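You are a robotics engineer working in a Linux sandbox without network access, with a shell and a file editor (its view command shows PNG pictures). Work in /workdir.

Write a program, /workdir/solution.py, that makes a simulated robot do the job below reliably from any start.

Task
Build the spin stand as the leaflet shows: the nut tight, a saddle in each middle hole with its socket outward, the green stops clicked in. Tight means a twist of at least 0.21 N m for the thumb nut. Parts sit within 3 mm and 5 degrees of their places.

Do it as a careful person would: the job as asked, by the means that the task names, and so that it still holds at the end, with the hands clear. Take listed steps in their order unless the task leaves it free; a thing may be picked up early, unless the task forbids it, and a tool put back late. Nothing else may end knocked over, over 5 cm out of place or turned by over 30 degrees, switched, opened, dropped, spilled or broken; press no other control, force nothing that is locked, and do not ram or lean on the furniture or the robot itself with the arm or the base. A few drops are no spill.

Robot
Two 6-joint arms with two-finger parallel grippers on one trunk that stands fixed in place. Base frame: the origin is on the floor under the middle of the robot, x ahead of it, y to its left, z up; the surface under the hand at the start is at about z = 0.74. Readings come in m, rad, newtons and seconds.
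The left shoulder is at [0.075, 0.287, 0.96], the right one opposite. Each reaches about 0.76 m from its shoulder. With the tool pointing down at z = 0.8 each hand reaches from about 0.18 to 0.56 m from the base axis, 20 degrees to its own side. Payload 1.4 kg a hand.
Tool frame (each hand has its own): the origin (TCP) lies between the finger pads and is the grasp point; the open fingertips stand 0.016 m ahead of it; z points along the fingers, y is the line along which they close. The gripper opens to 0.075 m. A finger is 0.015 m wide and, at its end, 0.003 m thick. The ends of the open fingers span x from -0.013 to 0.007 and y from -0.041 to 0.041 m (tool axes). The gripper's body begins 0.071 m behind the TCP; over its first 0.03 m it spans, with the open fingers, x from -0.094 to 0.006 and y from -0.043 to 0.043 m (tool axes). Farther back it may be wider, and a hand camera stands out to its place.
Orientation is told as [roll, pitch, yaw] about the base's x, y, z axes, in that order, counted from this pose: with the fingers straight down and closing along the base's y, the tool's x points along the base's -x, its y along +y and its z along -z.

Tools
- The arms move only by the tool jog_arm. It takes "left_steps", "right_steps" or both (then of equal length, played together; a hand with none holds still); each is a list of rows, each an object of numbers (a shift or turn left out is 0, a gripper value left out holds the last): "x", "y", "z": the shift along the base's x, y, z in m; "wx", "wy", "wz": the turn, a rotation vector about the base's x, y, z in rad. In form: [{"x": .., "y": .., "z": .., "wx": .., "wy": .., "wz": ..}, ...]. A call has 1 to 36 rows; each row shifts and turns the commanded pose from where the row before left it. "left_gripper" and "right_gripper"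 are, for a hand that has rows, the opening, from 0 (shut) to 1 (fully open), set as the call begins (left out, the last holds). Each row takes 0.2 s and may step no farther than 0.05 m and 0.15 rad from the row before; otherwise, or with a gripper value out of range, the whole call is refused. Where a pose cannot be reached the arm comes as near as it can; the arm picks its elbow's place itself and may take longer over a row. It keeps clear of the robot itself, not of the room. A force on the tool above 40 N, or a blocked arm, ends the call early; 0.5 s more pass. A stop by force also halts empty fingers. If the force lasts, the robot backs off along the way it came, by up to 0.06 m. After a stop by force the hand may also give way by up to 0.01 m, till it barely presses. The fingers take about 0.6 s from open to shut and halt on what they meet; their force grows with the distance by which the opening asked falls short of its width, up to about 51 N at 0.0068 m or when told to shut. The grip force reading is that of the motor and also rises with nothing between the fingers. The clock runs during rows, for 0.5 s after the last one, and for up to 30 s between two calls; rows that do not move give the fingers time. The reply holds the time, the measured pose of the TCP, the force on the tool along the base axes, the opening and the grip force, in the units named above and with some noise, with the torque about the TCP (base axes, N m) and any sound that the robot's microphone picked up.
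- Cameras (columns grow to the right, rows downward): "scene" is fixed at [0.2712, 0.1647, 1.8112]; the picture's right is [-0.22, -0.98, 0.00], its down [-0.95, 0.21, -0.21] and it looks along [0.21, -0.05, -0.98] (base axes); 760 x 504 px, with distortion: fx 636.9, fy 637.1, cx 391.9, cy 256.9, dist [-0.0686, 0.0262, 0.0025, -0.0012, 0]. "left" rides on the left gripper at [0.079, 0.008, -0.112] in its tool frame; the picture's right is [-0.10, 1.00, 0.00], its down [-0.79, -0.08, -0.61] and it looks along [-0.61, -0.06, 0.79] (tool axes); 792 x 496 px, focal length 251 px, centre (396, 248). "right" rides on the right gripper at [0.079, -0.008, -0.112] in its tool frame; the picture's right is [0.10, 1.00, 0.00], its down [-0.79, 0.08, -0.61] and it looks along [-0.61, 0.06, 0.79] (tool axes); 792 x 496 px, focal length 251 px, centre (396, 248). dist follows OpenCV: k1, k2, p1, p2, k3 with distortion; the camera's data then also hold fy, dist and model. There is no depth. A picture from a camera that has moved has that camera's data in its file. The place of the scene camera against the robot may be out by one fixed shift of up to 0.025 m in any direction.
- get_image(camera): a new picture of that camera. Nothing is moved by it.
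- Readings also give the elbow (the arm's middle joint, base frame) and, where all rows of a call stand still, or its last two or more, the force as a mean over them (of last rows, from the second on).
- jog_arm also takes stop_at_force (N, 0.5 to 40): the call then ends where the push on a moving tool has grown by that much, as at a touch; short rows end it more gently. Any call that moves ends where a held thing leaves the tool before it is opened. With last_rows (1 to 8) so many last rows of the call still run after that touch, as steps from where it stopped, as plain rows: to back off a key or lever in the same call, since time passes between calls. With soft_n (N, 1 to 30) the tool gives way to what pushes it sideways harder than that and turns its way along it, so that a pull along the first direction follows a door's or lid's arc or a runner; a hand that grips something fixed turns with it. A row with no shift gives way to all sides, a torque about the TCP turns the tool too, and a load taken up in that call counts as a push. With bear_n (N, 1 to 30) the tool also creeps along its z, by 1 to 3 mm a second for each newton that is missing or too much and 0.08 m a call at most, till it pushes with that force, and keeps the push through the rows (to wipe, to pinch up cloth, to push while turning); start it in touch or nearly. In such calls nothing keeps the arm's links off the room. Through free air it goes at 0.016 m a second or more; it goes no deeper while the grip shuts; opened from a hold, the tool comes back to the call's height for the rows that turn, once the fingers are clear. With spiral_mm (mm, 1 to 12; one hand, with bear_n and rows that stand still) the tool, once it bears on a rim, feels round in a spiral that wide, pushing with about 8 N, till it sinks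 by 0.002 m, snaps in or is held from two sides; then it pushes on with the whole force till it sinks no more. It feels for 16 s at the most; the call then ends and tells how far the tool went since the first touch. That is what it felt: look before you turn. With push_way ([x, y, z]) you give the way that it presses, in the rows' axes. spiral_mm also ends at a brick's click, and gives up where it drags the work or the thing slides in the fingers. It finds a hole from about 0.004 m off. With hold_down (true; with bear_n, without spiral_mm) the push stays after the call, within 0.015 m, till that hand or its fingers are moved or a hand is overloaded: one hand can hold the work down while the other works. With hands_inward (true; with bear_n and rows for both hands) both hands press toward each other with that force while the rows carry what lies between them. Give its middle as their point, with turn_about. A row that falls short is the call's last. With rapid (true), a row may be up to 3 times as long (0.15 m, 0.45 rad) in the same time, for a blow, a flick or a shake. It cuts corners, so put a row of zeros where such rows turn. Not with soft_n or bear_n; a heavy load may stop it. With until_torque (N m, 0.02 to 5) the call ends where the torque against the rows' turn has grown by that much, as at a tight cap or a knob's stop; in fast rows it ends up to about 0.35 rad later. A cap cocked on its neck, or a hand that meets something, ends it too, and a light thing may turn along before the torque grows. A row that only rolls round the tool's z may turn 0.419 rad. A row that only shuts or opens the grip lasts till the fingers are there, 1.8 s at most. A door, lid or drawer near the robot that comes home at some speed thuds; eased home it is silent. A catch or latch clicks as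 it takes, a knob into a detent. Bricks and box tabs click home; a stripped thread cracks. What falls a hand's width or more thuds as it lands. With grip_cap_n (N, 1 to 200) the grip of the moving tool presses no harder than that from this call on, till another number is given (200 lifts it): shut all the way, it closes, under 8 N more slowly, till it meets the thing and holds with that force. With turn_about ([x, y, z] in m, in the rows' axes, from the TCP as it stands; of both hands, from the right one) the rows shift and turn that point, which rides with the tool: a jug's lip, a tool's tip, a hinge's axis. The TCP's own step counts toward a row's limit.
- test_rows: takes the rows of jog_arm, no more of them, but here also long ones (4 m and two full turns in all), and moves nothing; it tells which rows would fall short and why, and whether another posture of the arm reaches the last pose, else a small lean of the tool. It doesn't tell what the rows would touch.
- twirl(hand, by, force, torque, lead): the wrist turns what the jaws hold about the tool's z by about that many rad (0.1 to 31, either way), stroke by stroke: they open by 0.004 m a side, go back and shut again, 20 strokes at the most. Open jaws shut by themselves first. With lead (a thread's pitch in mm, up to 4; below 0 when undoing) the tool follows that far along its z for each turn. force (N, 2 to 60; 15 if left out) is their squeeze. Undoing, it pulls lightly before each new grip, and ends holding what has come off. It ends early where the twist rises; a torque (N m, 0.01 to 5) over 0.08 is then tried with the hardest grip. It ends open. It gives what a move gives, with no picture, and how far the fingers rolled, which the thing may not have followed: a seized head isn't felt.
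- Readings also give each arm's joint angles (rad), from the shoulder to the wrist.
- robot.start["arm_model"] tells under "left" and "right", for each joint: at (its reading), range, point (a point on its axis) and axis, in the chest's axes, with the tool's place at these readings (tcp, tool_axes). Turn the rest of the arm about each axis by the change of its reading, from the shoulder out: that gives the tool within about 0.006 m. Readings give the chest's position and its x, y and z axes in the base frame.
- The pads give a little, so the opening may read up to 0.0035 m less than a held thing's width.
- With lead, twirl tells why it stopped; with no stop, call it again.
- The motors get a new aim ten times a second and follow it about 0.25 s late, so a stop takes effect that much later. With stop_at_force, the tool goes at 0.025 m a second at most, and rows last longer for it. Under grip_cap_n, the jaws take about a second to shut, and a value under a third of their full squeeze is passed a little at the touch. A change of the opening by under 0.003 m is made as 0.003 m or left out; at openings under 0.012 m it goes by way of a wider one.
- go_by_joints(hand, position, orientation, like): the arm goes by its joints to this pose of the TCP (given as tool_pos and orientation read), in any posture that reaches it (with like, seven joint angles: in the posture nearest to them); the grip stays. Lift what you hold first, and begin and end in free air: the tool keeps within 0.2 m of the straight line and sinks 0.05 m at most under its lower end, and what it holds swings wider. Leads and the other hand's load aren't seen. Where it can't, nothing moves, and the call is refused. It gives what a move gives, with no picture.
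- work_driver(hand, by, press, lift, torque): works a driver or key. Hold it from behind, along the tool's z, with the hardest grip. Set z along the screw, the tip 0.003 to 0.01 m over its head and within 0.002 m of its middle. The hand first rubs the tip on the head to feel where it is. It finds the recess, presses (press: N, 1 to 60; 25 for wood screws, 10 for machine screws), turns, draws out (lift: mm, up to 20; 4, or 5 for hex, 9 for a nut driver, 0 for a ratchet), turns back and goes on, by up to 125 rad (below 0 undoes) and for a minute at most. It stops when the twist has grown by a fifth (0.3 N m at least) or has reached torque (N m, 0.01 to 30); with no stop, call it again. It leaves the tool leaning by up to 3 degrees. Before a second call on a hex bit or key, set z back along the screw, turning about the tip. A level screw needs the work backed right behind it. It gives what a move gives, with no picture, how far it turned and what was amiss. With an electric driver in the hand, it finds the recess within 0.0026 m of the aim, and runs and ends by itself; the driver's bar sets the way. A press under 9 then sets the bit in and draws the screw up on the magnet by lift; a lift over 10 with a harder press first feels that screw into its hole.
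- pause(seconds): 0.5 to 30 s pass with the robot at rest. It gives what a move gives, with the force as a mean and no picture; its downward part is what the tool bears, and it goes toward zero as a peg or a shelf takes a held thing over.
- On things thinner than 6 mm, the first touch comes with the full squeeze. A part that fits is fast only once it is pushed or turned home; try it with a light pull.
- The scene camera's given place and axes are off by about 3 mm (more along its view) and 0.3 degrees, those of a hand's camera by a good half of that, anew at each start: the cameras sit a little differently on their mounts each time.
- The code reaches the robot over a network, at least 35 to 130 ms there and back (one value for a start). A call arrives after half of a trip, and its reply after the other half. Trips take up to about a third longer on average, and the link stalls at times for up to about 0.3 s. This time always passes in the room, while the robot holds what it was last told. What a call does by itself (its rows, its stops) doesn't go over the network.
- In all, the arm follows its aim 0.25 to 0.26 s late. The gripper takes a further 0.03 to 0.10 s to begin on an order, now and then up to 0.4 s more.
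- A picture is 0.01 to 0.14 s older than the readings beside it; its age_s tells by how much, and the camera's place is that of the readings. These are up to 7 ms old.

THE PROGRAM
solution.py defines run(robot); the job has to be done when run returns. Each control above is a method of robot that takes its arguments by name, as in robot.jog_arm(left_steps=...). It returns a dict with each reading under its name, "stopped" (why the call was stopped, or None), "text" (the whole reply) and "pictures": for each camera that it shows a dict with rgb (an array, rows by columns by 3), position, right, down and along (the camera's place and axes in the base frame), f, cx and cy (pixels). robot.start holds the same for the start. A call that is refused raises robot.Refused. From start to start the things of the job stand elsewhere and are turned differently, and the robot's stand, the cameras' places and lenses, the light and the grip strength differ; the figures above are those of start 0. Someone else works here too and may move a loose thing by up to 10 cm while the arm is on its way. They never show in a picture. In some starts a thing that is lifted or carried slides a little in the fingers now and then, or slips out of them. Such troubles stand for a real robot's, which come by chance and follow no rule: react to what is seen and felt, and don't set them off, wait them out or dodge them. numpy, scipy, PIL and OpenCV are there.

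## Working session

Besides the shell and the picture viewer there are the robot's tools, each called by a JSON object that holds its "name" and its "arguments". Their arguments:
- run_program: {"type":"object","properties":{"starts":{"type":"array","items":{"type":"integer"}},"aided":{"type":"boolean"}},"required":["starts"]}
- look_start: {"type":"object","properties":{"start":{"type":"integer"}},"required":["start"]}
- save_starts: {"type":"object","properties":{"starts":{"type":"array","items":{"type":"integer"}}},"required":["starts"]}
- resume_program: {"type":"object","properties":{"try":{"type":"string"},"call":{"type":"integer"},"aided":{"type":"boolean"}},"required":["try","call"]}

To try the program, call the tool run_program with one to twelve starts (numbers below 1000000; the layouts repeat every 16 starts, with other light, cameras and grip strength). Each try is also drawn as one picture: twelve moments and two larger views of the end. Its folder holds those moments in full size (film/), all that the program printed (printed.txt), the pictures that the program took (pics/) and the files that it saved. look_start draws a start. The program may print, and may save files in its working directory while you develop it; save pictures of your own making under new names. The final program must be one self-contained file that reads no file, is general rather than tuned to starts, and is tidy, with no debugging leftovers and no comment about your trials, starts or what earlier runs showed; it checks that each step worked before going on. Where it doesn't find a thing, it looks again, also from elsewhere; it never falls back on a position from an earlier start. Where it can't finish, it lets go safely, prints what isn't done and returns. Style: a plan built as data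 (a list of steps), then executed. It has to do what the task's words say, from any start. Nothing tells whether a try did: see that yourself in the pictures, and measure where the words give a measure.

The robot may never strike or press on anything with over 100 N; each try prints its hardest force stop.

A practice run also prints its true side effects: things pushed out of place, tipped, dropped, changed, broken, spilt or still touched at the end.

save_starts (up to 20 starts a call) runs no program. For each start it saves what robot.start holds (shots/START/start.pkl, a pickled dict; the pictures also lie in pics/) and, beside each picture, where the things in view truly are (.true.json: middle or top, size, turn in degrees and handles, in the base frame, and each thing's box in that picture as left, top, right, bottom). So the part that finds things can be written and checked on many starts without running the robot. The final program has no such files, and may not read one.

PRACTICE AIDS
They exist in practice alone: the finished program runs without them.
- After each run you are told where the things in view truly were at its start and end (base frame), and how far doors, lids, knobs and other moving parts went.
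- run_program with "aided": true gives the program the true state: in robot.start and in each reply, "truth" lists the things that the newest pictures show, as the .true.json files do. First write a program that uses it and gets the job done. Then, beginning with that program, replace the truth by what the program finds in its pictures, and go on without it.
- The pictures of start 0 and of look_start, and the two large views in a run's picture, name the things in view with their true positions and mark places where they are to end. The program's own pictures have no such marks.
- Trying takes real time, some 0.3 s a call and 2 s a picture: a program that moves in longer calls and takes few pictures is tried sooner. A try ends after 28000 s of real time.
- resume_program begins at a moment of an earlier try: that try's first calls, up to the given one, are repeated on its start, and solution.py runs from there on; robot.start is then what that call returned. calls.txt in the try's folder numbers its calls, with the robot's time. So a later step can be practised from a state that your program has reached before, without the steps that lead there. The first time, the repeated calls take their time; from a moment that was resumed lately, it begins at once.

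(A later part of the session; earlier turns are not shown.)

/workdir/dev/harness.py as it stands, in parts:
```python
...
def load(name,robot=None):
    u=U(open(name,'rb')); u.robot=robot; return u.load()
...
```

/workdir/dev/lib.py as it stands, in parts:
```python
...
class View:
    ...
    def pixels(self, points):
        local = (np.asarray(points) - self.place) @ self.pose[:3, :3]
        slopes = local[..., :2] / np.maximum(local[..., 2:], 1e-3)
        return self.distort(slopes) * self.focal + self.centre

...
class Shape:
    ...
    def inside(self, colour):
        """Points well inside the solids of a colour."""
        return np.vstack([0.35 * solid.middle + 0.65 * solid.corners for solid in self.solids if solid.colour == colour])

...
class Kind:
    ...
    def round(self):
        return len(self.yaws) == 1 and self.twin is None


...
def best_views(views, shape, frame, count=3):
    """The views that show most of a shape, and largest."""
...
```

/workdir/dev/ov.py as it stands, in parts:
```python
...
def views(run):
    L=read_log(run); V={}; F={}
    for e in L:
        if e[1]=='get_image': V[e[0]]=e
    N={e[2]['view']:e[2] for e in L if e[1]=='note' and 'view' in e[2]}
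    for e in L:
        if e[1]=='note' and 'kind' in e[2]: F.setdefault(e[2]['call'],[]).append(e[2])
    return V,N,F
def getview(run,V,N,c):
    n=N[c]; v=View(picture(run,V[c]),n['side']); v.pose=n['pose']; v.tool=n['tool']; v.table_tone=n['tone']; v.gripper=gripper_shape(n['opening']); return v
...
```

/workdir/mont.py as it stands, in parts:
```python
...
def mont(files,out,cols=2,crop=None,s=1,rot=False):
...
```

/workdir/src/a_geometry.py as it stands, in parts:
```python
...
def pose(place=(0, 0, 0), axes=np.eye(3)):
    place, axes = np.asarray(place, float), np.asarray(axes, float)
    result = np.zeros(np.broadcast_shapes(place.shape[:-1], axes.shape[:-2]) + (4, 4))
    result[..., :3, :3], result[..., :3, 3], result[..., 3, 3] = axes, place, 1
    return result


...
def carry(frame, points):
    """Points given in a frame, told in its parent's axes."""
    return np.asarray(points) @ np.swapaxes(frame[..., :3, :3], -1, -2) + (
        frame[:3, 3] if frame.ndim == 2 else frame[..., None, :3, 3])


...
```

{"name": "run_program", "arguments": {"starts": [3,4,10,0]}}

```text
start 3: the program ran to its end; ended at 265 s after 159 calls; force stops 0; side effects: none; picture: runs/025_start3/film.png
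truly, at the start (base frame, m): bearing ring middle [0.483, -0.065, 0.76], turned -90.0 degrees; ball cage middle [0.553, -0.065, 0.761], turned -90.0 degrees; bearing ring middle [0.483, -0.135, 0.76], turned -90.0 degrees; red hub middle [0.555, 0.433, 0.778], turned 168.0 degrees; silver arm middle [0.625, 0.256, 0.757], turned 93.0 degrees; black arm middle [0.501, -0.264, 0.745], turned -11.0 degrees; clamp disc middle [0.553, -0.135, 0.76], turned -90.0 degrees; yellow saddle middle [0.454, 0.244, 0.749], turned 66.0 degrees; yellow saddle middle [0.379, 0.29, 0.749], turned 35.0 degrees; yellow saddle middle [0.404, 0.181, 0.749], turned -179.0 degrees; yellow saddle middle [0.402, 0.395, 0.749], turned 9.0 degrees; thumb nut middle [0.445, -0.143, 0.746], turned 33.0 degrees; green stop peg middle [0.413, -0.08, 0.748], turned 164.0 degrees; green stop peg middle [0.302, 0.06, 0.748], turned 70.0 degrees; green stop peg middle [0.349, -0.187, 0.748], turned 96.0 degrees; green stop peg middle [0.286, -0.056, 0.748], turned 61.0 degrees
truly, at the end (base frame, m): bearing ring middle [0.483, -0.065, 0.76], turned -90.0 degrees; ball cage middle [0.553, -0.065, 0.761], turned -90.0 degrees; bearing ring middle [0.458, 0.06, 0.772], turned 88.0 degrees; red hub middle [0.555, 0.433, 0.778], turned 168.0 degrees; silver arm middle [0.625, 0.256, 0.757], turned 93.0 degrees; black arm middle [0.501, -0.264, 0.745], turned -11.0 degrees; clamp disc middle [0.553, -0.135, 0.76], turned -90.0 degrees; yellow saddle middle [0.454, 0.244, 0.749], turned 66.0 degrees; yellow saddle middle [0.379, 0.29, 0.749], turned 35.0 degrees; yellow saddle middle [0.404, 0.181, 0.749], turned -179.0 degrees; yellow saddle middle [0.402, 0.395, 0.749], turned 9.0 degrees; thumb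 nut middle [0.445, -0.143, 0.746], turned 33.0 degrees; green stop peg middle [0.413, -0.08, 0.748], turned 164.0 degrees; green stop peg middle [0.302, 0.06, 0.748], turned 70.0 degrees; green stop peg middle [0.349, -0.187, 0.748], turned 96.0 degrees; green stop peg middle [0.286, -0.056, 0.748], turned 61.0 degrees
Trouble with the ball cage: no ball cage in sight
Trouble with the ball cage: no ball cage in sight
Trouble with the ball cage: the ball cage is not where it was
Trouble with the ball cage: no ball cage in sight
stop at trouble the ball cage is not where it was

start 4: the program ran to its end; ended at 315 s after 171 calls; force stops 0; side effects: none; picture: runs/025_start4/film.png
truly, at the start (base frame, m): bearing ring middle [0.483, -0.015, 0.76], turned -90.0 degrees; ball cage middle [0.553, -0.015, 0.761], turned -90.0 degrees; bearing ring middle [0.483, -0.085, 0.76], turned -90.0 degrees; red hub middle [0.479, 0.251, 0.778], turned -94.0 degrees; silver arm middle [0.628, 0.278, 0.757], turned -90.0 degrees; black arm middle [0.628, -0.058, 0.757], turned -90.0 degrees; clamp disc middle [0.553, -0.085, 0.76], turned -90.0 degrees; yellow saddle middle [0.315, 0.223, 0.749], turned -30.0 degrees; yellow saddle middle [0.418, 0.369, 0.749], turned -106.0 degrees; yellow saddle middle [0.541, 0.329, 0.749], turned 167.0 degrees; yellow saddle middle [0.556, 0.416, 0.749], turned -176.0 degrees; thumb nut middle [0.353, -0.075, 0.746], turned 98.0 degrees; green stop peg middle [0.293, 0.11, 0.748], turned -46.0 degrees; green stop peg middle [0.42, -0.044, 0.748], turned 171.0 degrees; green stop peg middle [0.412, -0.222, 0.748], turned -94.0 degrees; green stop peg middle [0.549, -0.258, 0.748], turned 88.0 degrees
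truly, at the end (base frame, m): bearing ring middle [0.483, -0.015, 0.76], turned -90.0 degrees; ball cage middle [0.553, -0.015, 0.761], turned -90.0 degrees; bearing ring middle [0.483, -0.085, 0.76], turned -90.0 degrees; red hub middle [0.479, 0.251, 0.778], turned -94.0 degrees; silver arm middle [0.628, 0.278, 0.757], turned -90.0 degrees; black arm middle [0.628, -0.058, 0.757], turned -90.0 degrees; clamp disc middle [0.553, -0.085, 0.76], turned -90.0 degrees; yellow saddle middle [0.315, 0.223, 0.749], turned -30.0 degrees; yellow saddle middle [0.418, 0.369, 0.749], turned -106.0 degrees; yellow saddle middle [0.541, 0.329, 0.749], turned 167.0 degrees; yellow saddle middle [0.556, 0.416, 0.749], turned -176.0 degrees; thumb nut middle [0.353, -0.075, 0.746], turned 98.0 degrees; green stop peg middle [0.293, 0.11, 0.748], turned -46.0 degrees; green stop peg middle [0.447, 0.476, 0.748], turned -170.0 degrees; green stop peg middle [0.412, -0.222, 0.748], turned -94.0 degrees; green stop peg middle [0.549, -0.258, 0.748], turned 88.0 degrees
Trouble with the lower bearing ring: the bearing ring is not where it was
Trouble with the lower bearing ring: the bearing ring is not where it was
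Trouble with the lower bearing ring: the bearing ring is not where it was
Trouble with the lower bearing ring: the bearing ring is not where it was
stop at trouble the bearing ring is not where it was

start 10: the program ran to its end; ended at 531 s after 309 calls; force stops 0; side effects: none; picture: runs/025_start10/film.png
truly, at the start (base frame, m): bearing ring middle [0.483, -0.065, 0.76], turned -90.0 degrees; ball cage middle [0.553, -0.065, 0.761], turned -90.0 degrees; bearing ring middle [0.483, -0.135, 0.76], turned -90.0 degrees; red hub middle [0.318, 0.208, 0.778], turned -134.0 degrees; silver arm middle [0.659, 0.262, 0.753], turned -80.0 degrees; black arm middle [0.622, -0.248, 0.756], turned 85.0 degrees; clamp disc middle [0.553, -0.135, 0.76], turned -90.0 degrees; yellow saddle middle [0.508, 0.213, 0.749], turned -135.0 degrees; yellow saddle middle [0.421, 0.235, 0.749], turned 113.0 degrees; yellow saddle middle [0.555, 0.312, 0.749], turned 7.0 degrees; yellow saddle middle [0.557, 0.453, 0.749], turned 62.0 degrees; thumb nut middle [0.421, -0.061, 0.746], turned -175.0 degrees; green stop peg middle [0.403, -0.117, 0.748], turned -13.0 degrees; green stop peg middle [0.344, -0.213, 0.748], turned -60.0 degrees; green stop peg middle [0.422, -0.303, 0.748], turned -27.0 degrees; green stop peg middle [0.354, -0.084, 0.748], turned 36.0 degrees
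truly, at the end (base frame, m): bearing ring middle [0.458, 0.06, 0.772], turned 70.0 degrees; red hub middle [0.458, 0.06, 0.822], turned -130.0 degrees; silver arm middle [0.736, 0.236, 0.745], turned -88.0 degrees; black arm middle [0.622, -0.248, 0.756], turned 85.0 degrees; clamp disc middle [0.553, -0.135, 0.76], turned -90.0 degrees; yellow saddle middle [0.508, 0.213, 0.749], turned -135.0 degrees; yellow saddle middle [0.421, 0.235, 0.749], turned 113.0 degrees; yellow saddle middle [0.555, 0.312, 0.749], turned 7.0 degrees; yellow saddle middle [0.557, 0.453, 0.749], turned 62.0 degrees; thumb nut middle [0.421, -0.061, 0.746], turned -175.0 degrees; green stop peg middle [0.403, -0.117, 0.748], turned -13.0 degrees; green stop peg middle [0.344, -0.213, 0.748], turned -60.0 degrees; green stop peg middle [0.422, -0.303, 0.748], turned -27.0 degrees; green stop peg middle [0.354, -0.084, 0.748], turned 36.0 degrees; spin stand leaflet middle [0.849, 0.084, 0.873], turned -91.0 degrees; round foot middle [0.458, 0.06, 0.782], turned -90.0 degrees
Trouble with the silver arm: the silver arm is not where it was
Trouble with the silver arm: the fingers missed the silver arm
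Trouble with the silver arm: the fingers missed the silver arm
Trouble with the silver arm: the silver arm is not where it was
stop at trouble the fingers missed the silver arm

start 0: the program ran to its end; ended at 595 s after 339 calls; force stops 0; side effects: none; picture: runs/025_start0/film.png
truly, at the start (base frame, m): bearing ring middle [0.483, -0.065, 0.76], turned -90.0 degrees; ball cage middle [0.553, -0.065, 0.761], turned -90.0 degrees; bearing ring middle [0.483, -0.135, 0.76], turned -90.0 degrees; red hub middle [0.494, 0.33, 0.778], turned 166.0 degrees; silver arm middle [0.649, 0.304, 0.755], turned 96.0 degrees; black arm middle [0.628, -0.108, 0.757], turned -90.0 degrees; clamp disc middle [0.553, -0.135, 0.76], turned -90.0 degrees; yellow saddle middle [0.328, -0.048, 0.749], turned 163.0 degrees; yellow saddle middle [0.336, 0.277, 0.749], turned 12.0 degrees; yellow saddle middle [0.372, 0.18, 0.749], turned 16.0 degrees; yellow saddle middle [0.44, 0.465, 0.749], turned 5.0 degrees; thumb nut middle [0.365, -0.165, 0.746], turned 49.0 degrees; green stop peg middle [0.581, 0.179, 0.748], turned 82.0 degrees; green stop peg middle [0.4, -0.078, 0.748], turned 47.0 degrees; green stop peg middle [0.446, -0.287, 0.748], turned 71.0 degrees; green stop peg middle [0.531, -0.278, 0.748], turned 154.0 degrees
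truly, at the end (base frame, m): red hub middle [0.458, 0.06, 0.822], turned -171.0 degrees; silver arm middle [0.693, 0.316, 0.745], turned 77.0 degrees; black arm middle [0.628, -0.108, 0.757], turned -90.0 degrees; clamp disc middle [0.553, -0.135, 0.76], turned -90.0 degrees; yellow saddle middle [0.328, -0.048, 0.749], turned 163.0 degrees; yellow saddle middle [0.336, 0.277, 0.749], turned 12.0 degrees; yellow saddle middle [0.372, 0.18, 0.749], turned 16.0 degrees; yellow saddle middle [0.44, 0.465, 0.749], turned 5.0 degrees; thumb nut middle [0.365, -0.165, 0.746], turned 49.0 degrees; green stop peg middle [0.581, 0.179, 0.748], turned 82.0 degrees; green stop peg middle [0.4, -0.078, 0.748], turned 47.0 degrees; green stop peg middle [0.446, -0.287, 0.748], turned 71.0 degrees; green stop peg middle [0.531, -0.278, 0.748], turned 154.0 degrees; spin stand leaflet middle [0.806, 0.082, 0.873], turned -91.0 degrees; round foot middle [0.458, 0.06, 0.782], turned -90.0 degrees
Trouble with the silver arm: the fingers missed the silver arm
Trouble with the silver arm: the fingers missed the silver arm
Trouble with the silver arm: the fingers missed the silver arm
Trouble with the silver arm: the silver arm is not where it was
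stop at trouble the silver arm is not where it was
```

```bash
cd /workdir; for s in 3 4; do echo == $s; grep -E "search (ball|bear|clamp)|TROUBLE the| take \[|fit .*(cage|ring) q" runs/025_start$s/trace.txt | awk '!(/TROUBLE/ && $1==p){print substr($0,1,140)} /TROUBLE/{p=$1}' | head -40; done
```

```text
== 3
  25  search clamp disc 1 clamp disc@[ 562 -143   18] q0.79
  25  search bearing ring 2 bearing ring@[491 -72  18] q0.67 bearing ring@[ 491 -143   18] q0.61
  25  search ball cage 1
  25   take [right bearing ring@[ 491 -143   18] [ 489.6 -140.0   31.6] y120 l-16 r0 open48 turn0 c0.8]
  27        fit fit_lying bearing ring q0.65 n89 d[0.1 0.3 0.0]mm [-0.0 -0.0 -0.0]deg
  29        fit fit_lying bearing ring q0.57 n122 d[-0.0 -0.3 -0.1]mm [-0.0 -0.0 -0.0]deg
  31        fit fit_lying bearing ring q0.58 n124 d[-0.3 -0.0 -0.0]mm [-0.0 -0.0  0.0]deg
  33        fit fit_lying bearing ring q0.53 n126 d[ 0.1  0.0 -0.0]mm [-0.0 -0.0 -0.0]deg
  40      fit fit_held bearing ring q0.52 n110 d[ 0.2 -0.4  2.4]mm [4.2 1.6 0.0]deg
  40      fit fit_held bearing ring q0.54 n106 d[ 0.5 -1.0  0.3]mm [-0.0  0.1  0.1]deg
  42      fit fit_held bearing ring q0.61 n110 d[ 0.4 -0.8  0.6]mm [1.3 0.3 0.1]deg
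  42      fit fit_held bearing ring q0.66 n107 d[ 0.5 -0.8  0.3]mm [0.1 0.1 0.1]deg
  44      fit fit_held bearing ring q0.60 n110 d[ 0.5 -0.8  0.8]mm [1.6 0.4 0.1]deg
  44      fit fit_held bearing ring q0.62 n107 d[ 0.5 -0.9  0.3]mm [0.1 0.1 0.1]deg
  46      fit fit_held bearing ring q0.60 n113 d[ 0.3 -0.7  1.5]mm [3.7 1.6 0.1]deg
  46      fit fit_held bearing ring q0.57 n107 d[ 0.5 -1.1  0.3]mm [-0.0  0.2  0.1]deg
  48      fit fit_held bearing ring q0.57 n111 d[ 0.4 -0.8  0.9]mm [2.6 0.7 0.0]deg
  48      fit fit_held bearing ring q0.57 n108 d[ 0.5 -1.0  0.2]mm [0.1 0.1 0.1]deg
  54      fit fit_held bearing ring q0.51 n82 d[ 0.1 -0.3  3.2]mm [ 7.4  2.6 -0.1]deg
  54      fit fit_held bearing ring q0.51 n84 d[ 0.6 -1.0  0.4]mm [-0.1  0.0  0.1]deg
  57     fit fit_mounted bearing ring q0.66 n90 d[ 0.5 -0.0  1.0]mm [-0.1  0.6  0.0]deg
  83     fit review bearing ring q0.63 n289 d[-0.3 -0.1  0.1]mm [0.0 0.0 0.0]deg
  83  search ball cage 1
 106     fit review bearing ring q0.64 n218 d[ 0.2 -0.1 -0.2]mm [0.0 0.0 0.0]deg
 106  search ball cage 1 ball cage@[414 389  18] q0.28
 106   take [left ball cage@[414 389  18] [414.8 388.7  34.1] y-30 l0 r-0 open48 turn0 c0.1]
 108        fit fit_lying ball cage q0.23 n98 d[-1.1  2.9 -0.0]mm [ 0.0 -0.0 -0.0]deg
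 108      TROUBLE the ball cage is not where it was
 134     fit review bearing ring q0.73 n343 d[ 0.0  0.3 -0.3]mm [-0.0  0.0  0.0]deg
 134  search ball cage 1
 157     fit review bearing ring q0.63 n182 d[0.1 0.2 0.5]mm [-0.0  0.0  0.0]deg
 157  search ball cage 1 ball cage@[404 174  17] q0.26
 157   take [left ball cage@[404 174  17] [404.6 174.0  31.9] y10 l0 r0 open48 turn0 c0.1]
 159        fit fit_lying ball cage q0.22 n95 d[ 0.3 -0.1 -0.0]mm [-0.0 -0.0  0.0]deg
 159      TROUBLE the ball cage is not where it was
== 4
  25  search clamp disc 1 clamp disc@[557 -81  19] q0.69
  25  search bearing ring 2 bearing ring@[487 -81  19] q0.72 bearing ring@[487 -11  19] q0.66
  25  search ball cage 1
  25   take [left green stop@[409 -38   8] [428.8 -40.1  19.2] y-9 l8 r-6 open28 turn0 c2.8]
  45   take [left bearing ring@[487 -11  19] [484.1 -12.4  32.1] y-150 l-12 r-0 open48 turn0 c0.6]
  47        fit fit_lying bearing ring q0.62 n94 d[-0.1  0.2  0.0]mm [ 0.0 -0.0  0.0]deg
  49        fit fit_lying bearing ring q0.24 n122 d[ 0.2  0.4 -0.0]mm [ 0.0 -0.0  0.0]deg
  49      TROUBLE the bearing ring is not where it was
  75     fit review bearing ring q0.73 n295 d[-0.2 -0.3 -0.1]mm [-0.0  0.1 -0.0]deg
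  75  search bearing ring 1 bearing ring@[486 -11  18] q0.57
  75  search ball cage 1
  75   take [left bearing ring@[486 -11  18] [483.7 -12.7  31.9] y-150 l-12 r-0 open48 turn0 c0.6]
  77        fit fit_lying bearing ring q0.63 n92 d[0.3 0.4 0.0]mm [ 0.0 -0.0 -0.0]deg
  79        fit fit_lying bearing ring q0.28 n124 d[ 0.4 -0.5 -0.0]mm [-0.0 -0.0  0.0]deg
  79      TROUBLE the bearing ring is not where it was
 105     fit review bearing ring q0.60 n208 d[0.3 0.1 0.1]mm [0.0 0.0 0.0]deg
 105  search bearing ring 1 bearing ring@[487 -11  18] q0.67
 105  search ball cage 1 ball cage@[415 365  18] q0.33
 105   take [left bearing ring@[487 -11  18] [484.0 -12.5  32.1] y-150 l-12 r-0 open48 turn0 c0.6]
 107        fit fit_lying bearing ring q0.64 n91 d[-0.0  0.1 -0.0]mm [ 0.0 -0.0  0.0]deg
 109        fit fit_lying bearing ring q0.30 n123 d[ 0.3  0.3 -0.1]mm [ 0.0 -0.0 -0.0]deg
 111        fit fit_lying bearing ring q0.28 n126 d[-0.3 -0.1 -0.0]mm [ 0.0 -0.0 -0.0]deg
 111      TROUBLE the bearing ring is not where it was
 137     fit review bearing ring q0.70 n353 d[ 0.1  0.2 -0.6]mm [-0.0  0.0 -0.0]deg
 137     fit review ball cage q0.16 n242 d[-0.9  0.9  0.0]mm [ 0.0  0.0 -0.0]deg
 137  search bearing ring 1 bearing ring@[487 -11  18] q0.68
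 137  search ball cage 1
 137   take [left bearing ring@[487 -11  18] [484.3 -12.4  31.5] y-150 l-12 r0 open48 turn0 c0.6]
 139        fit fit_lying bearing ring q0.61 n92 d[-0.3  0.1  0.0]mm [ 0.0 -0.0 -0.0]deg
 141        fit fit_lying bearing ring q0.24 n122 d[ 0.2 -0.7  0.0]mm [-0.0 -0.0  0.0]deg
 141      TROUBLE the bearing ring is not where it was
 167     fit review bearing ring q0.69 n188 d[-0.1 -0.1  0.3]mm [-0.0  0.0 -0.0]deg
 167  search bearing ring 1 bearing ring@[487 -11  19] q0.62
 167  search ball cage 1 ball cage@[312 228  18] q0.27
 167   take [left bearing ring@[487 -11  19] [484.0 -12.4  32.2] y-150 l-12 r-0 open48 turn0 c0.6]
 169        fit fit_lying bearing ring q0.63 n91 d[0.2 0.0 0.0]mm [-0.0 -0.0 -0.0]deg
 171        fit fit_lying bearing ring q0.28 n122 d[ 0.3 -0.4  0.0]mm [-0.0 -0.0 -0.0]deg
 171      TROUBLE the bearing ring is not where it was
```

```bash
cd /workdir; for s in 0 10; do echo == $s; grep -E "search silver|TROUBLE the| take \[.*silver|fit .*silver arm q|take.set_opening|stopped=|heard=" runs/025_start$s/trace.txt | awk '!(/TROUBLE/ && $1==p){print substr($0,1,150)} /TROUBLE/{p=$1}' | head -32; done
```

```text
== 0
  25  search silver arm 1 silver arm@[648 304  10] q0.45
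  33      take.set_opening r rows1 trail[-0.4  0.4  0.6] F[4.2 1.1 3.8] Tz0.02 open32.3
  92      take.set_opening r rows1 trail[ 0.0 -1.7  0.6] F[-1.5 -1.1  1.6] Tz0.03 open34.6
 124      take.set_opening r rows1 trail[2.2 0.1 0.1] F[-2.5 -1.8  1.5] Tz0.04 open34.6
 159      take.set_opening l rows1 trail[ 1.0  0.3 -0.5] F[1.2 0.6 3.9] Tz0.07 open54.9
 178   take [left silver arm@[648 304  10] [648.6 266.6  24.2] y-84 l13 r23 open34 turn0 c1.5]
 180        fit fit_lying silver arm q0.60 n119 d[-0.8  0.2  0.1]mm [-0.5 -0.9  0.1]deg
 182        fit fit_lying silver arm q0.55 n37 d[ 1.0 -2.2 -2.0]mm [-0.2 -0.1 -0.3]deg
 184        fit fit_lying silver arm q0.58 n35 d[ 1.0 -1.0 -1.7]mm [-0.5  0.1 -0.3]deg
 186        fit fit_lying silver arm q0.53 n30 d[ 0.2 -0.4  0.4]mm [-0.3 -0.2 -0.0]deg
 188        fit fit_lying silver arm q0.55 n21 d[-0.5  0.6  0.3]mm [-0.2 -0.3  0.2]deg
 190        fit fit_lying silver arm q0.53 n28 d[ 0.9 -0.3 -0.1]mm [ 0.3 -1.0  0.0]deg
 193      take.set_opening l rows1 trail[ 5.1 -0.1  3.4] F[-2.3  0.5  4.4] Tz0.02 open0.0
 194      take.set_opening l rows1 trail[ 6.5 -0.4  4.1] F[-4.6  0.9  2.3] Tz-0.01 open33.9
 194    TROUBLE the fingers missed the silver arm
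 220     fit review silver arm q0.25 n903 d[ 6.0 -1.2 11.2]mm [-2.4  4.5 -0.1]deg
 220  search silver arm 1 silver arm@[675 307   0] q0.54
 220    take [left silver arm@[675 307   0] [666.9 352.7  20.0] y61 l36 r-7 open44 turn0 c9.5]
 222         fit fit_lying silver arm q0.47 n84 d[-0.6 -0.5  1.3]mm [-0.1 -0.8 -0.1]deg
 224         fit fit_lying silver arm q0.42 n18 d[-0.6  0.5 -0.5]mm [-0.4 -0.3 -0.8]deg
 226         fit fit_lying silver arm q0.49 n28 d[ 0.1 -1.1 -0.0]mm [0.1 0.7 0.1]deg
 228         fit fit_lying silver arm q0.46 n31 d[-0.1 -0.7 -0.1]mm [ 0.1 -0.2  0.2]deg
 230         fit fit_lying silver arm q0.47 n31 d[0.1 0.1 0.0]mm [0.3 0.1 0.4]deg
 232         fit fit_lying silver arm q0.51 n31 d[ 0.0 -0.2 -0.0]mm [ 0.3 -0.1  0.4]deg
 234       take.set_opening l rows1 trail[5.8 1.7 5.7] F[ 4.0 -0.3  5.2] Tz0.02 open0.0
 235       take.set_opening l rows1 trail[3.5 3.3 4.7] F[ 4.8 -0.3 -0.1] Tz-0.01 open43.5
 235     TROUBLE the fingers missed the silver arm
 261     fit review silver arm q0.51 n940 d[ 6.0  1.6 -0.6]mm [  0.1  -0.1 -16.5]deg
 261    take [left silver arm@[680 306   1] [667.5 253.9  20.0] y-124 l-24 r8 open44 turn0 c5.8]
 263         fit fit_lying silver arm q0.86 n359 d[ 0.4 -0.5  1.0]mm [-0.1  1.1 -0.2]deg
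 265         fit fit_lying silver arm q0.83 n275 d[-3.0 -1.5 -1.3]mm [ 0.1  0.4 -0.1]deg
 267         fit fit_lying silver arm q0.83 n243 d[-0.1  0.7  0.2]mm [-0.2 -0.2  0.0]deg
== 10
  25  search silver arm 1 silver arm@[658 271   8] q0.53
  35      take.set_opening r rows1 trail[0.3 0.2 0.8] F[0.6 0.9 2.9] Tz0.08 open34.6
  69      take.set_opening r rows1 trail[ 0.6 -0.2  0.4] F[-2.0 -1.5  2.1] Tz0.02 open34.6
 101      take.set_opening r rows1 trail[ 0.1 -0.0  0.6] F[0.4 0.8 2.6] Tz0.04 open34.6
 139      take.set_opening l rows1 trail[ 1.0  0.3 -0.8] F[ 0.1 -0.2  3.3] Tz0.04 open54.9
 164   take [left silver arm@[658 271   8] [647.9 307.9  27.0] y101 l0 r-21 open34 turn0 c1.4]
 166        fit fit_lying silver arm q0.79 n189 d[-0.4 -0.8  2.0]mm [-0.3 -0.1 -0.2]deg
 168        fit fit_lying silver arm q0.04 n136 d[-0.6  0.2 -1.5]mm [ 0.2  0.1 -1.7]deg
 168      TROUBLE the silver arm is not where it was
 194  search silver arm 1 silver arm@[683 239   0] q0.66
 194    take [left silver arm@[683 239   0] [684.2 205.4  18.6] y-57 l44 r8 open34 turn0 c7.4]
 196         fit fit_lying silver arm q0.69 n11 d[ 0.1  0.3 -0.1]mm [ 0.0 -0.6  0.8]deg
 198         fit fit_lying silver arm q0.46 n22 d[-1.2 -0.8  0.6]mm [-0.0 -0.2 -0.8]deg
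 200         fit fit_lying silver arm q0.46 n22 d[-0.5 -0.4  0.5]mm [-0.0  1.0  0.0]deg
 202       take.set_opening l rows1 trail[ 7.1 -2.6  6.9] F[-2.6  0.7  3.5] Tz0.02 open0.0
 203       take.set_opening l rows1 trail[ 6.7 -3.6  5.9] F[ 4.8  0.2 -0.3] Tz0.00 open34.0
 203     TROUBLE the fingers missed the silver arm
 229     fit review silver arm q0.61 n806 d[21.1  4.9  0.4]mm [ 0.1 -0.0  0.0]deg
 229    take [left silver arm@[702 243   1] [692.1 285.0  18.4] y-57 l48 r8 open34 turn0 c10.4]
 231         fit fit_lying silver arm q0.68 n165 d[ 0.6  1.3 -1.3]mm [-0.1 -0.4  0.1]deg
 233         fit fit_lying silver arm q0.58 n396 d[-1.3 -2.8  0.8]mm [-0.1  0.3 -0.4]deg
 235         fit fit_lying silver arm q0.68 n379 d[-0.3  0.0 -0.7]mm [0.0 0.1 0.1]deg
 237         fit fit_lying silver arm q0.60 n403 d[ 0.1 -0.3  1.1]mm [-0.0 -0.1 -0.1]deg
 239       take.set_opening l rows1 trail[ 5.9 -3.7  6.9] F[-7.6 -0.9  4.4] Tz0.03 open0.0
 240       take.set_opening l rows1 trail[ 6.2 -3.4  8.1] F[-0.6  0.0  0.8] Tz0.03 open34.0
 240     TROUBLE the fingers missed the silver arm
 266     fit review silver arm q0.54 n825 d[6.6 0.5 7.5]mm [ 0.8  0.3 -0.4]deg
 266   take [left silver arm@[708 241   9] [698.2 279.3  25.1] y98 l-0 r-27 open34 turn0 c3.4]
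 268        fit fit_lying silver arm q0.33 n188 d[ 3.1  1.7 12.4]mm [-0.4  0.3 -0.5]deg
 270        fit fit_lying silver arm q0.32 n106 d[-0.5 -2.2 -1.5]mm [ 2.6 -0.0  1.1]deg
 272        fit fit_lying silver arm q0.30 n117 d[-0.0 -0.8 -2.8]mm [ 1.5 -0.0  1.2]deg
 272      TROUBLE the silver arm is not where it was
```

```bash
cd /workdir/dev; python3 ov.py 025_start0 180:c 182:c 190:c 190 -c 4 -s 330; cp ../tmp/o.png ../tmp/a.png; python3 ov.py 025_start10 166:c 168:c 200:c 237:c -c 4 -s 330; cp ../tmp/o.png ../tmp/b.png; python3 ov.py 025_start4 47:c 49:c 49 47 -c 4 -s 330;  python3 - <<'EOF'
import cv2,numpy as np
I=[cv2.imread(f'/workdir/tmp/{n}.png') for n in 'abo']; w=max(i.shape[1] for i in I)
cv2.imwrite('/workdir/tmp/o.png',np.vstack([np.pad(i,((0,0),(0,w-i.shape[1]),(0,0))) for i in I]))
EOF
sed -n '/^ 178   take/,/^ 194/p' ../runs/025_start0/trace.txt | grep -E "look|trail" | cut -c1-150
```

```text
 179        go.follow l rows25 trail[-4.4 -0.9  2.0] F[1.2 0.6 1.0] Tz0.07 open33.9
 180      look left hits 5/5 sd1.26 tool [643.1 265.3 106.0] y-84 l11 r21 vs model [-0.2 -0.0  0.2]
 181        align.sink_to l rows14 trail[ 2.7  0.7 -0.5] F[-5.1  1.0  1.2] Tz0.04 open33.9
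 182      look left hits 5/8 sd0.95 tool [652.0 268.8  48.5] y-83 l14 r24 vs model [ 0.5  0.2 -0.1]
 183        align.sink_to l rows10 trail[-0.2 -0.2  0.3] F[-3.7  0.3  2.5] Tz0.09 open33.9
 184      look left hits 5/7 sd0.87 tool [648.1 265.5  43.9] y-84 l14 r24 vs model [ 0.4  0.3 -0.1]
 185        align.sink_to l rows10 trail[-0.6  0.2 -0.7] F[ 1.9 -0.4  2.6] Tz0.06 open33.9
 186      look left hits 0/6 sd1.13 tool [648.2 263.9  41.9] y-84 l14 r24 vs model [ 0.0  0.0 -0.0]
 187        align.sink_to l rows10 trail[ 0.5 -0.5 -0.8] F[ 0.4 -0.7  1.7] Tz0.08 open33.9
 188      look left hits 0/6 sd1.17 tool [649.7 263.3  41.8] y-84 l15 r24 vs model [0.0 0.0 0.0]
 189        align.sink_to l rows10 trail[ 0.3 -0.4 -0.6] F[-5.1  0.1  2.7] Tz0.05 open33.9
 190      look left hits 0/6 sd1.21 tool [649.0 264.3  43.3] y-83 l15 r24 vs model [ 0.0  0.0 -0.0]
 191        align.sink_to l rows10 trail[-0.5  0.7 -0.7] F[1.8 0.0 1.4] Tz0.07 open33.9
 192       glide_to.follow l rows7 trail[12.2  0.9 16.7] F[-8.2  0.4 14.5] Tz0.02 open33.6
 193      take.set_opening l rows1 trail[ 5.1 -0.1  3.4] F[-2.3  0.5  4.4] Tz0.02 open0.0
 194      take.set_opening l rows1 trail[ 6.5 -0.4  4.1] F[-4.6  0.9  2.3] Tz-0.01 open33.9
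```

View /workdir/tmp/o.png

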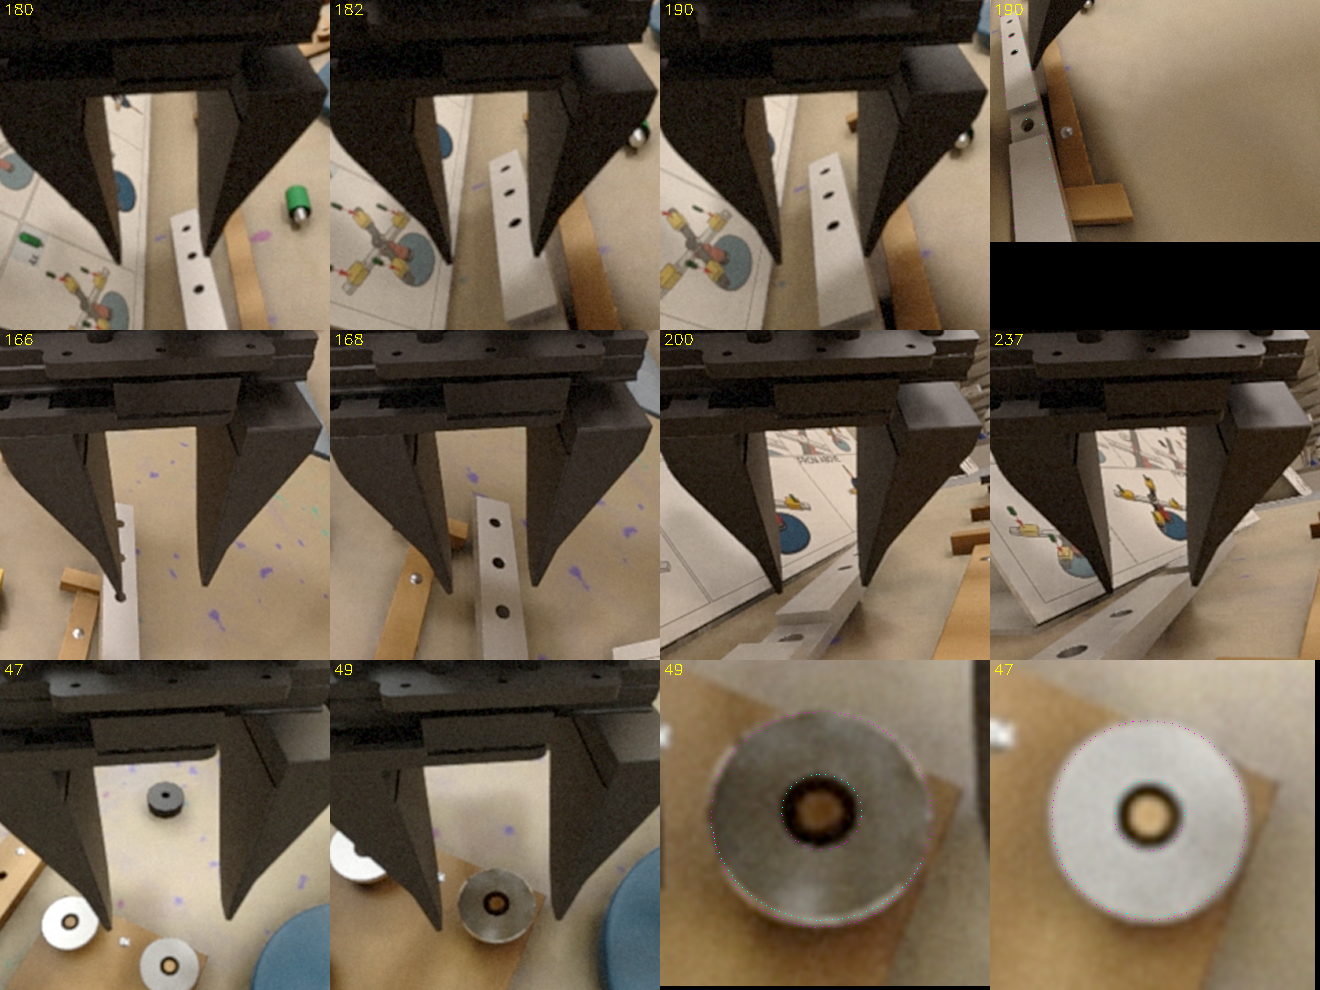

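```bash
cd /workdir; grep -hE "take \[.*(silver|black) arm" runs/0{0,1}*/trace.txt | cut -c1-130; python3 - <<'EOF'
import json
for s in range(16):
    T=json.load(open(f'/workdir/shots/{s}/pics/000_scene.true.json'))['things']
    d=[t for t in T if t['name']=='clamp disc'][0]['centre']; b=(d[0]-0.095,d[1]+0.195)
    print(s,f'base {b[0]:.3f} {b[1]:.2f}',*[f"| {t['name'][:6]} {t['centre']} yaw {t['yaw']:.0f} tilt {t['tilt']}" for t in T if 'arm' in t['name']])
EOF
cd dev; python3 - <<'EOF'
from ov import *
ims=[]
for run,c in (('025_start3',(0.561,-0.072)),('025_start4',(0.557,-0.011)),('025_start0',(0.555,-0.065))):
    V,N,F=views(run); vs=[getview(run,V,N,k) for k in sorted(N) if k<26]
    Fr=pose((c[0],c[1],TABLE+0.018))
    for v in best_views(vs,CAGE.shape,Fr,5):
        p=v.pixels(Fr[:3,3]).astype(int); im=cv2.getRectSubPix(v.rgb,(70,70),(float(p[0]),float(p[1])))
        q=v.pixels(carry(Fr,CAGE.shape.inside('brass'))).astype(int); L=np.log(v.rgb[q[:,1],q[:,0]]+6.0)
        print(run,np.median(np.c_[L[:,0]-L[:,1],L[:,2]-L[:,1],L[:,1]]-v.table_tone,0).round(2),v.table_tone.round(2))
        ims.append(cv2.resize(im[::-1,::-1,::-1],None,fx=3,fy=3,interpolation=cv2.INTER_CUBIC))
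mont(ims,'/workdir/tmp/o.png',5)
EOF
```

```text
 141  take [left silver arm@[628 156  12] [622.2 196.1  28.3] y95 l-12 r-15 open34 turn0 c1.2]
 178  take [right black arm@[ 636 -210   13] [ 632.8 -174.8   28.7] y90 l21 r-21 open34 turn0 c1.9]
 153  take [left silver arm@[635 179  12] [632.9 219.1  28.9] y90 l-4 r-15 open34 turn0 c1.3]
 185  take [right black arm@[ 636 -158   13] [ 633.3 -198.8   29.0] y-90 l-8 r15 open34 turn0 c2.5]
0 base 0.458 0.06 | silver [0.649, 0.304, 0.755] yaw 96 tilt 4 | black  [0.628, -0.108, 0.757] yaw -90 tilt 0
1 base 0.458 0.16 | silver [0.637, 0.365, 0.757] yaw -90 tilt 0 | black  [0.628, -0.008, 0.757] yaw -90 tilt 0
2 base 0.458 0.16 | silver [0.628, 0.328, 0.757] yaw -90 tilt 0 | black  [0.645, -0.126, 0.752] yaw -95 tilt 4
3 base 0.458 0.06 | silver [0.625, 0.256, 0.757] yaw 93 tilt 0 | black  [0.501, -0.264, 0.745] yaw -11 tilt 0
4 base 0.458 0.11 | silver [0.628, 0.278, 0.757] yaw -90 tilt 0 | black  [0.628, -0.058, 0.757] yaw -90 tilt 0
5 base 0.508 0.11 | silver [0.678, 0.278, 0.757] yaw -90 tilt 0 | black  [0.711, -0.069, 0.745] yaw -91 tilt 0
6 base 0.458 0.11 | silver [0.628, 0.278, 0.757] yaw -90 tilt 0 | black  [0.628, -0.058, 0.757] yaw -90 tilt 0
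7 base 0.458 0.06 | silver [0.671, 0.259, 0.745] yaw 95 tilt 0 | black  [0.628, -0.108, 0.757] yaw -90 tilt 0
8 base 0.458 0.01 | silver [0.628, 0.178, 0.757] yaw -90 tilt 0 | black  [0.628, -0.158, 0.757] yaw -90 tilt 0
9 base 0.508 0.11 | silver [0.678, 0.278, 0.757] yaw -90 tilt 0 | black  [0.677, -0.134, 0.756] yaw -94 tilt 2
10 base 0.458 0.06 | silver [0.659, 0.262, 0.753] yaw -80 tilt 3 | black  [0.622, -0.248, 0.756] yaw 85 tilt 4
11 base 0.458 -0.04 | silver [0.622, 0.156, 0.757] yaw 95 tilt 0 | black  [0.628, -0.208, 0.757] yaw -90 tilt 0
12 base 0.508 0.01 | silver [0.678, 0.178, 0.757] yaw -90 tilt 0 | black  [0.678, -0.158, 0.757] yaw -90 tilt 0
13 base 0.458 0.16 | silver [0.68, 0.268, 0.745] yaw -88 tilt 0 | black  [0.628, -0.008, 0.757] yaw -90 tilt 0
14 base 0.458 0.06 | silver [0.537, 0.44, 0.745] yaw 5 tilt 0 | black  [0.615, -0.148, 0.757] yaw -86 tilt 0
15 base 0.458 0.06 | silver [0.628, 0.228, 0.757] yaw -90 tilt 0 | black  [0.628, -0.108, 0.757] yaw -90 tilt 0
025_start3 [ 0.25 -0.65 -0.45] [ 0.23 -0.33  4.8 ]
025_start3 [ 0.29 -0.78 -0.57] [ 0.23 -0.33  4.73]
025_start3 [ 0.29 -0.95 -0.59] [ 0.16 -0.26  4.92]
025_start3 [ 0.24 -0.89 -0.47] [ 0.17 -0.33  4.86]
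025_start3 [ 0.23 -0.51 -0.45] [ 0.22 -0.3   4.83]
025_start4 [ 0.23 -1.09 -0.39] [ 0.12 -0.26  5.12]
025_start4 [ 0.2  -1.07 -0.21] [ 0.11 -0.28  4.87]
025_start4 [ 0.24 -0.95 -0.48] [ 0.12 -0.25  5.1 ]
025_start4 [ 0.2  -0.72 -0.44] [ 0.1  -0.21  5.09]
025_start4 [ 0.17 -0.64 -0.32] [ 0.12 -0.24  5.1 ]
025_start0 [ 0.21 -0.69 -0.51] [ 0.12 -0.26  4.89]
025_start0 [ 0.2  -0.55 -0.44] [ 0.12 -0.26  4.83]
025_start0 [ 0.2  -0.76 -0.3 ] [ 0.17 -0.25  5.01]
025_start0 [ 0.16 -1.04  0.02] [ 0.18 -0.32  4.71]
025_start0 [ 0.09 -0.09 -0.41] [ 0.12 -0.23  4.97]
```

View /workdir/tmp/o.png

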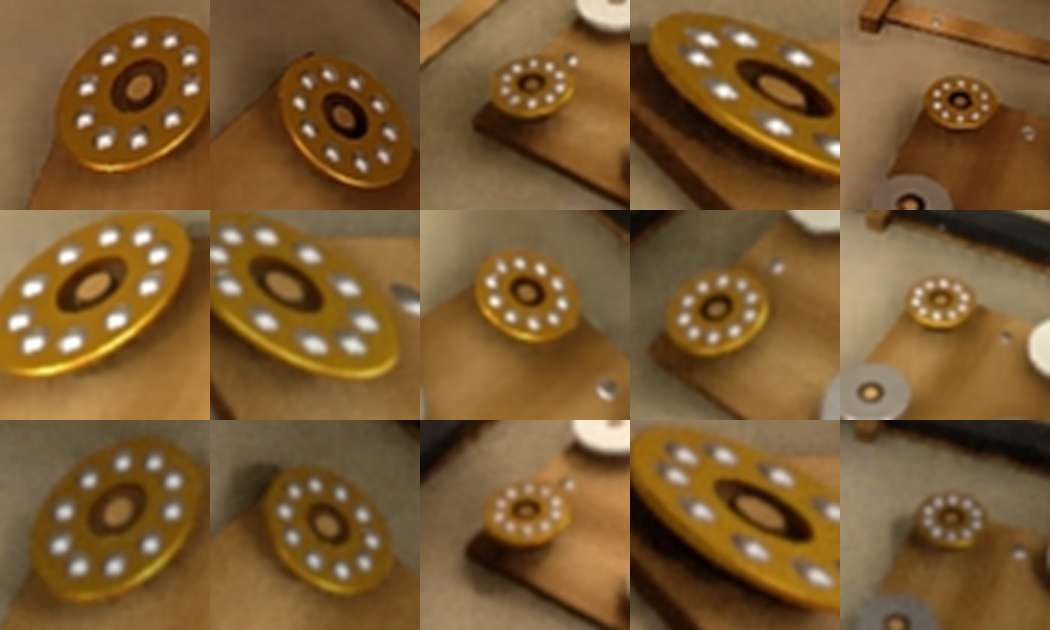

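```bash
cd /workdir; ls; wc -l src/*.py dev/*.py; cat build.py; cat solution.py
```

```text
build.py
dev
mont.py
pics
runs
shots
solution.py
src
start0
tmp
   102 src/a_geometry.py
    96 src/b_kinematics.py
   144 src/c_views.py
   181 src/d_mapping.py
   125 src/e_shapes.py
   169 src/f_parts.py
    30 src/f_seats.py
   149 src/g_fitting.py
   114 src/g_search.py
   142 src/h_hand.py
   415 src/i_planning.py
   184 src/j_eyes.py
   260 src/k_builder.py
    95 dev/ba0.py
    32 dev/det.py
     6 dev/ed.py
    35 dev/exp0.py
    34 dev/fing.py
    43 dev/fing2.py
   115 dev/harness.py
    21 dev/jt.py
    34 dev/kin0.py
  2111 dev/lib.py
    55 dev/meas.py
    27 dev/ov.py
    53 dev/plansim.py
    32 dev/rec.py
    23 dev/stiff.py
    28 dev/tones.py
    28 dev/tools.py
    74 dev/v0.py
  4957 total
"""Joins src/*.py into one module. python3 build.py [final]"""
import glob,sys
def source(): return ''.join(open(f).read() for f in sorted(glob.glob('/workdir/src/[a-z]_*.py'))).rstrip()+'\n'
if __name__=='__main__':
    open('/workdir/dev/lib.py','w').write(source())
    if sys.argv[1:]==['final']: open('/workdir/solution.py','w').write(source())
import sys; sys.path.insert(0,'/workdir/dev')
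from harness import *
def run(robot):
    drive(begin(robot),troubles=5)
```

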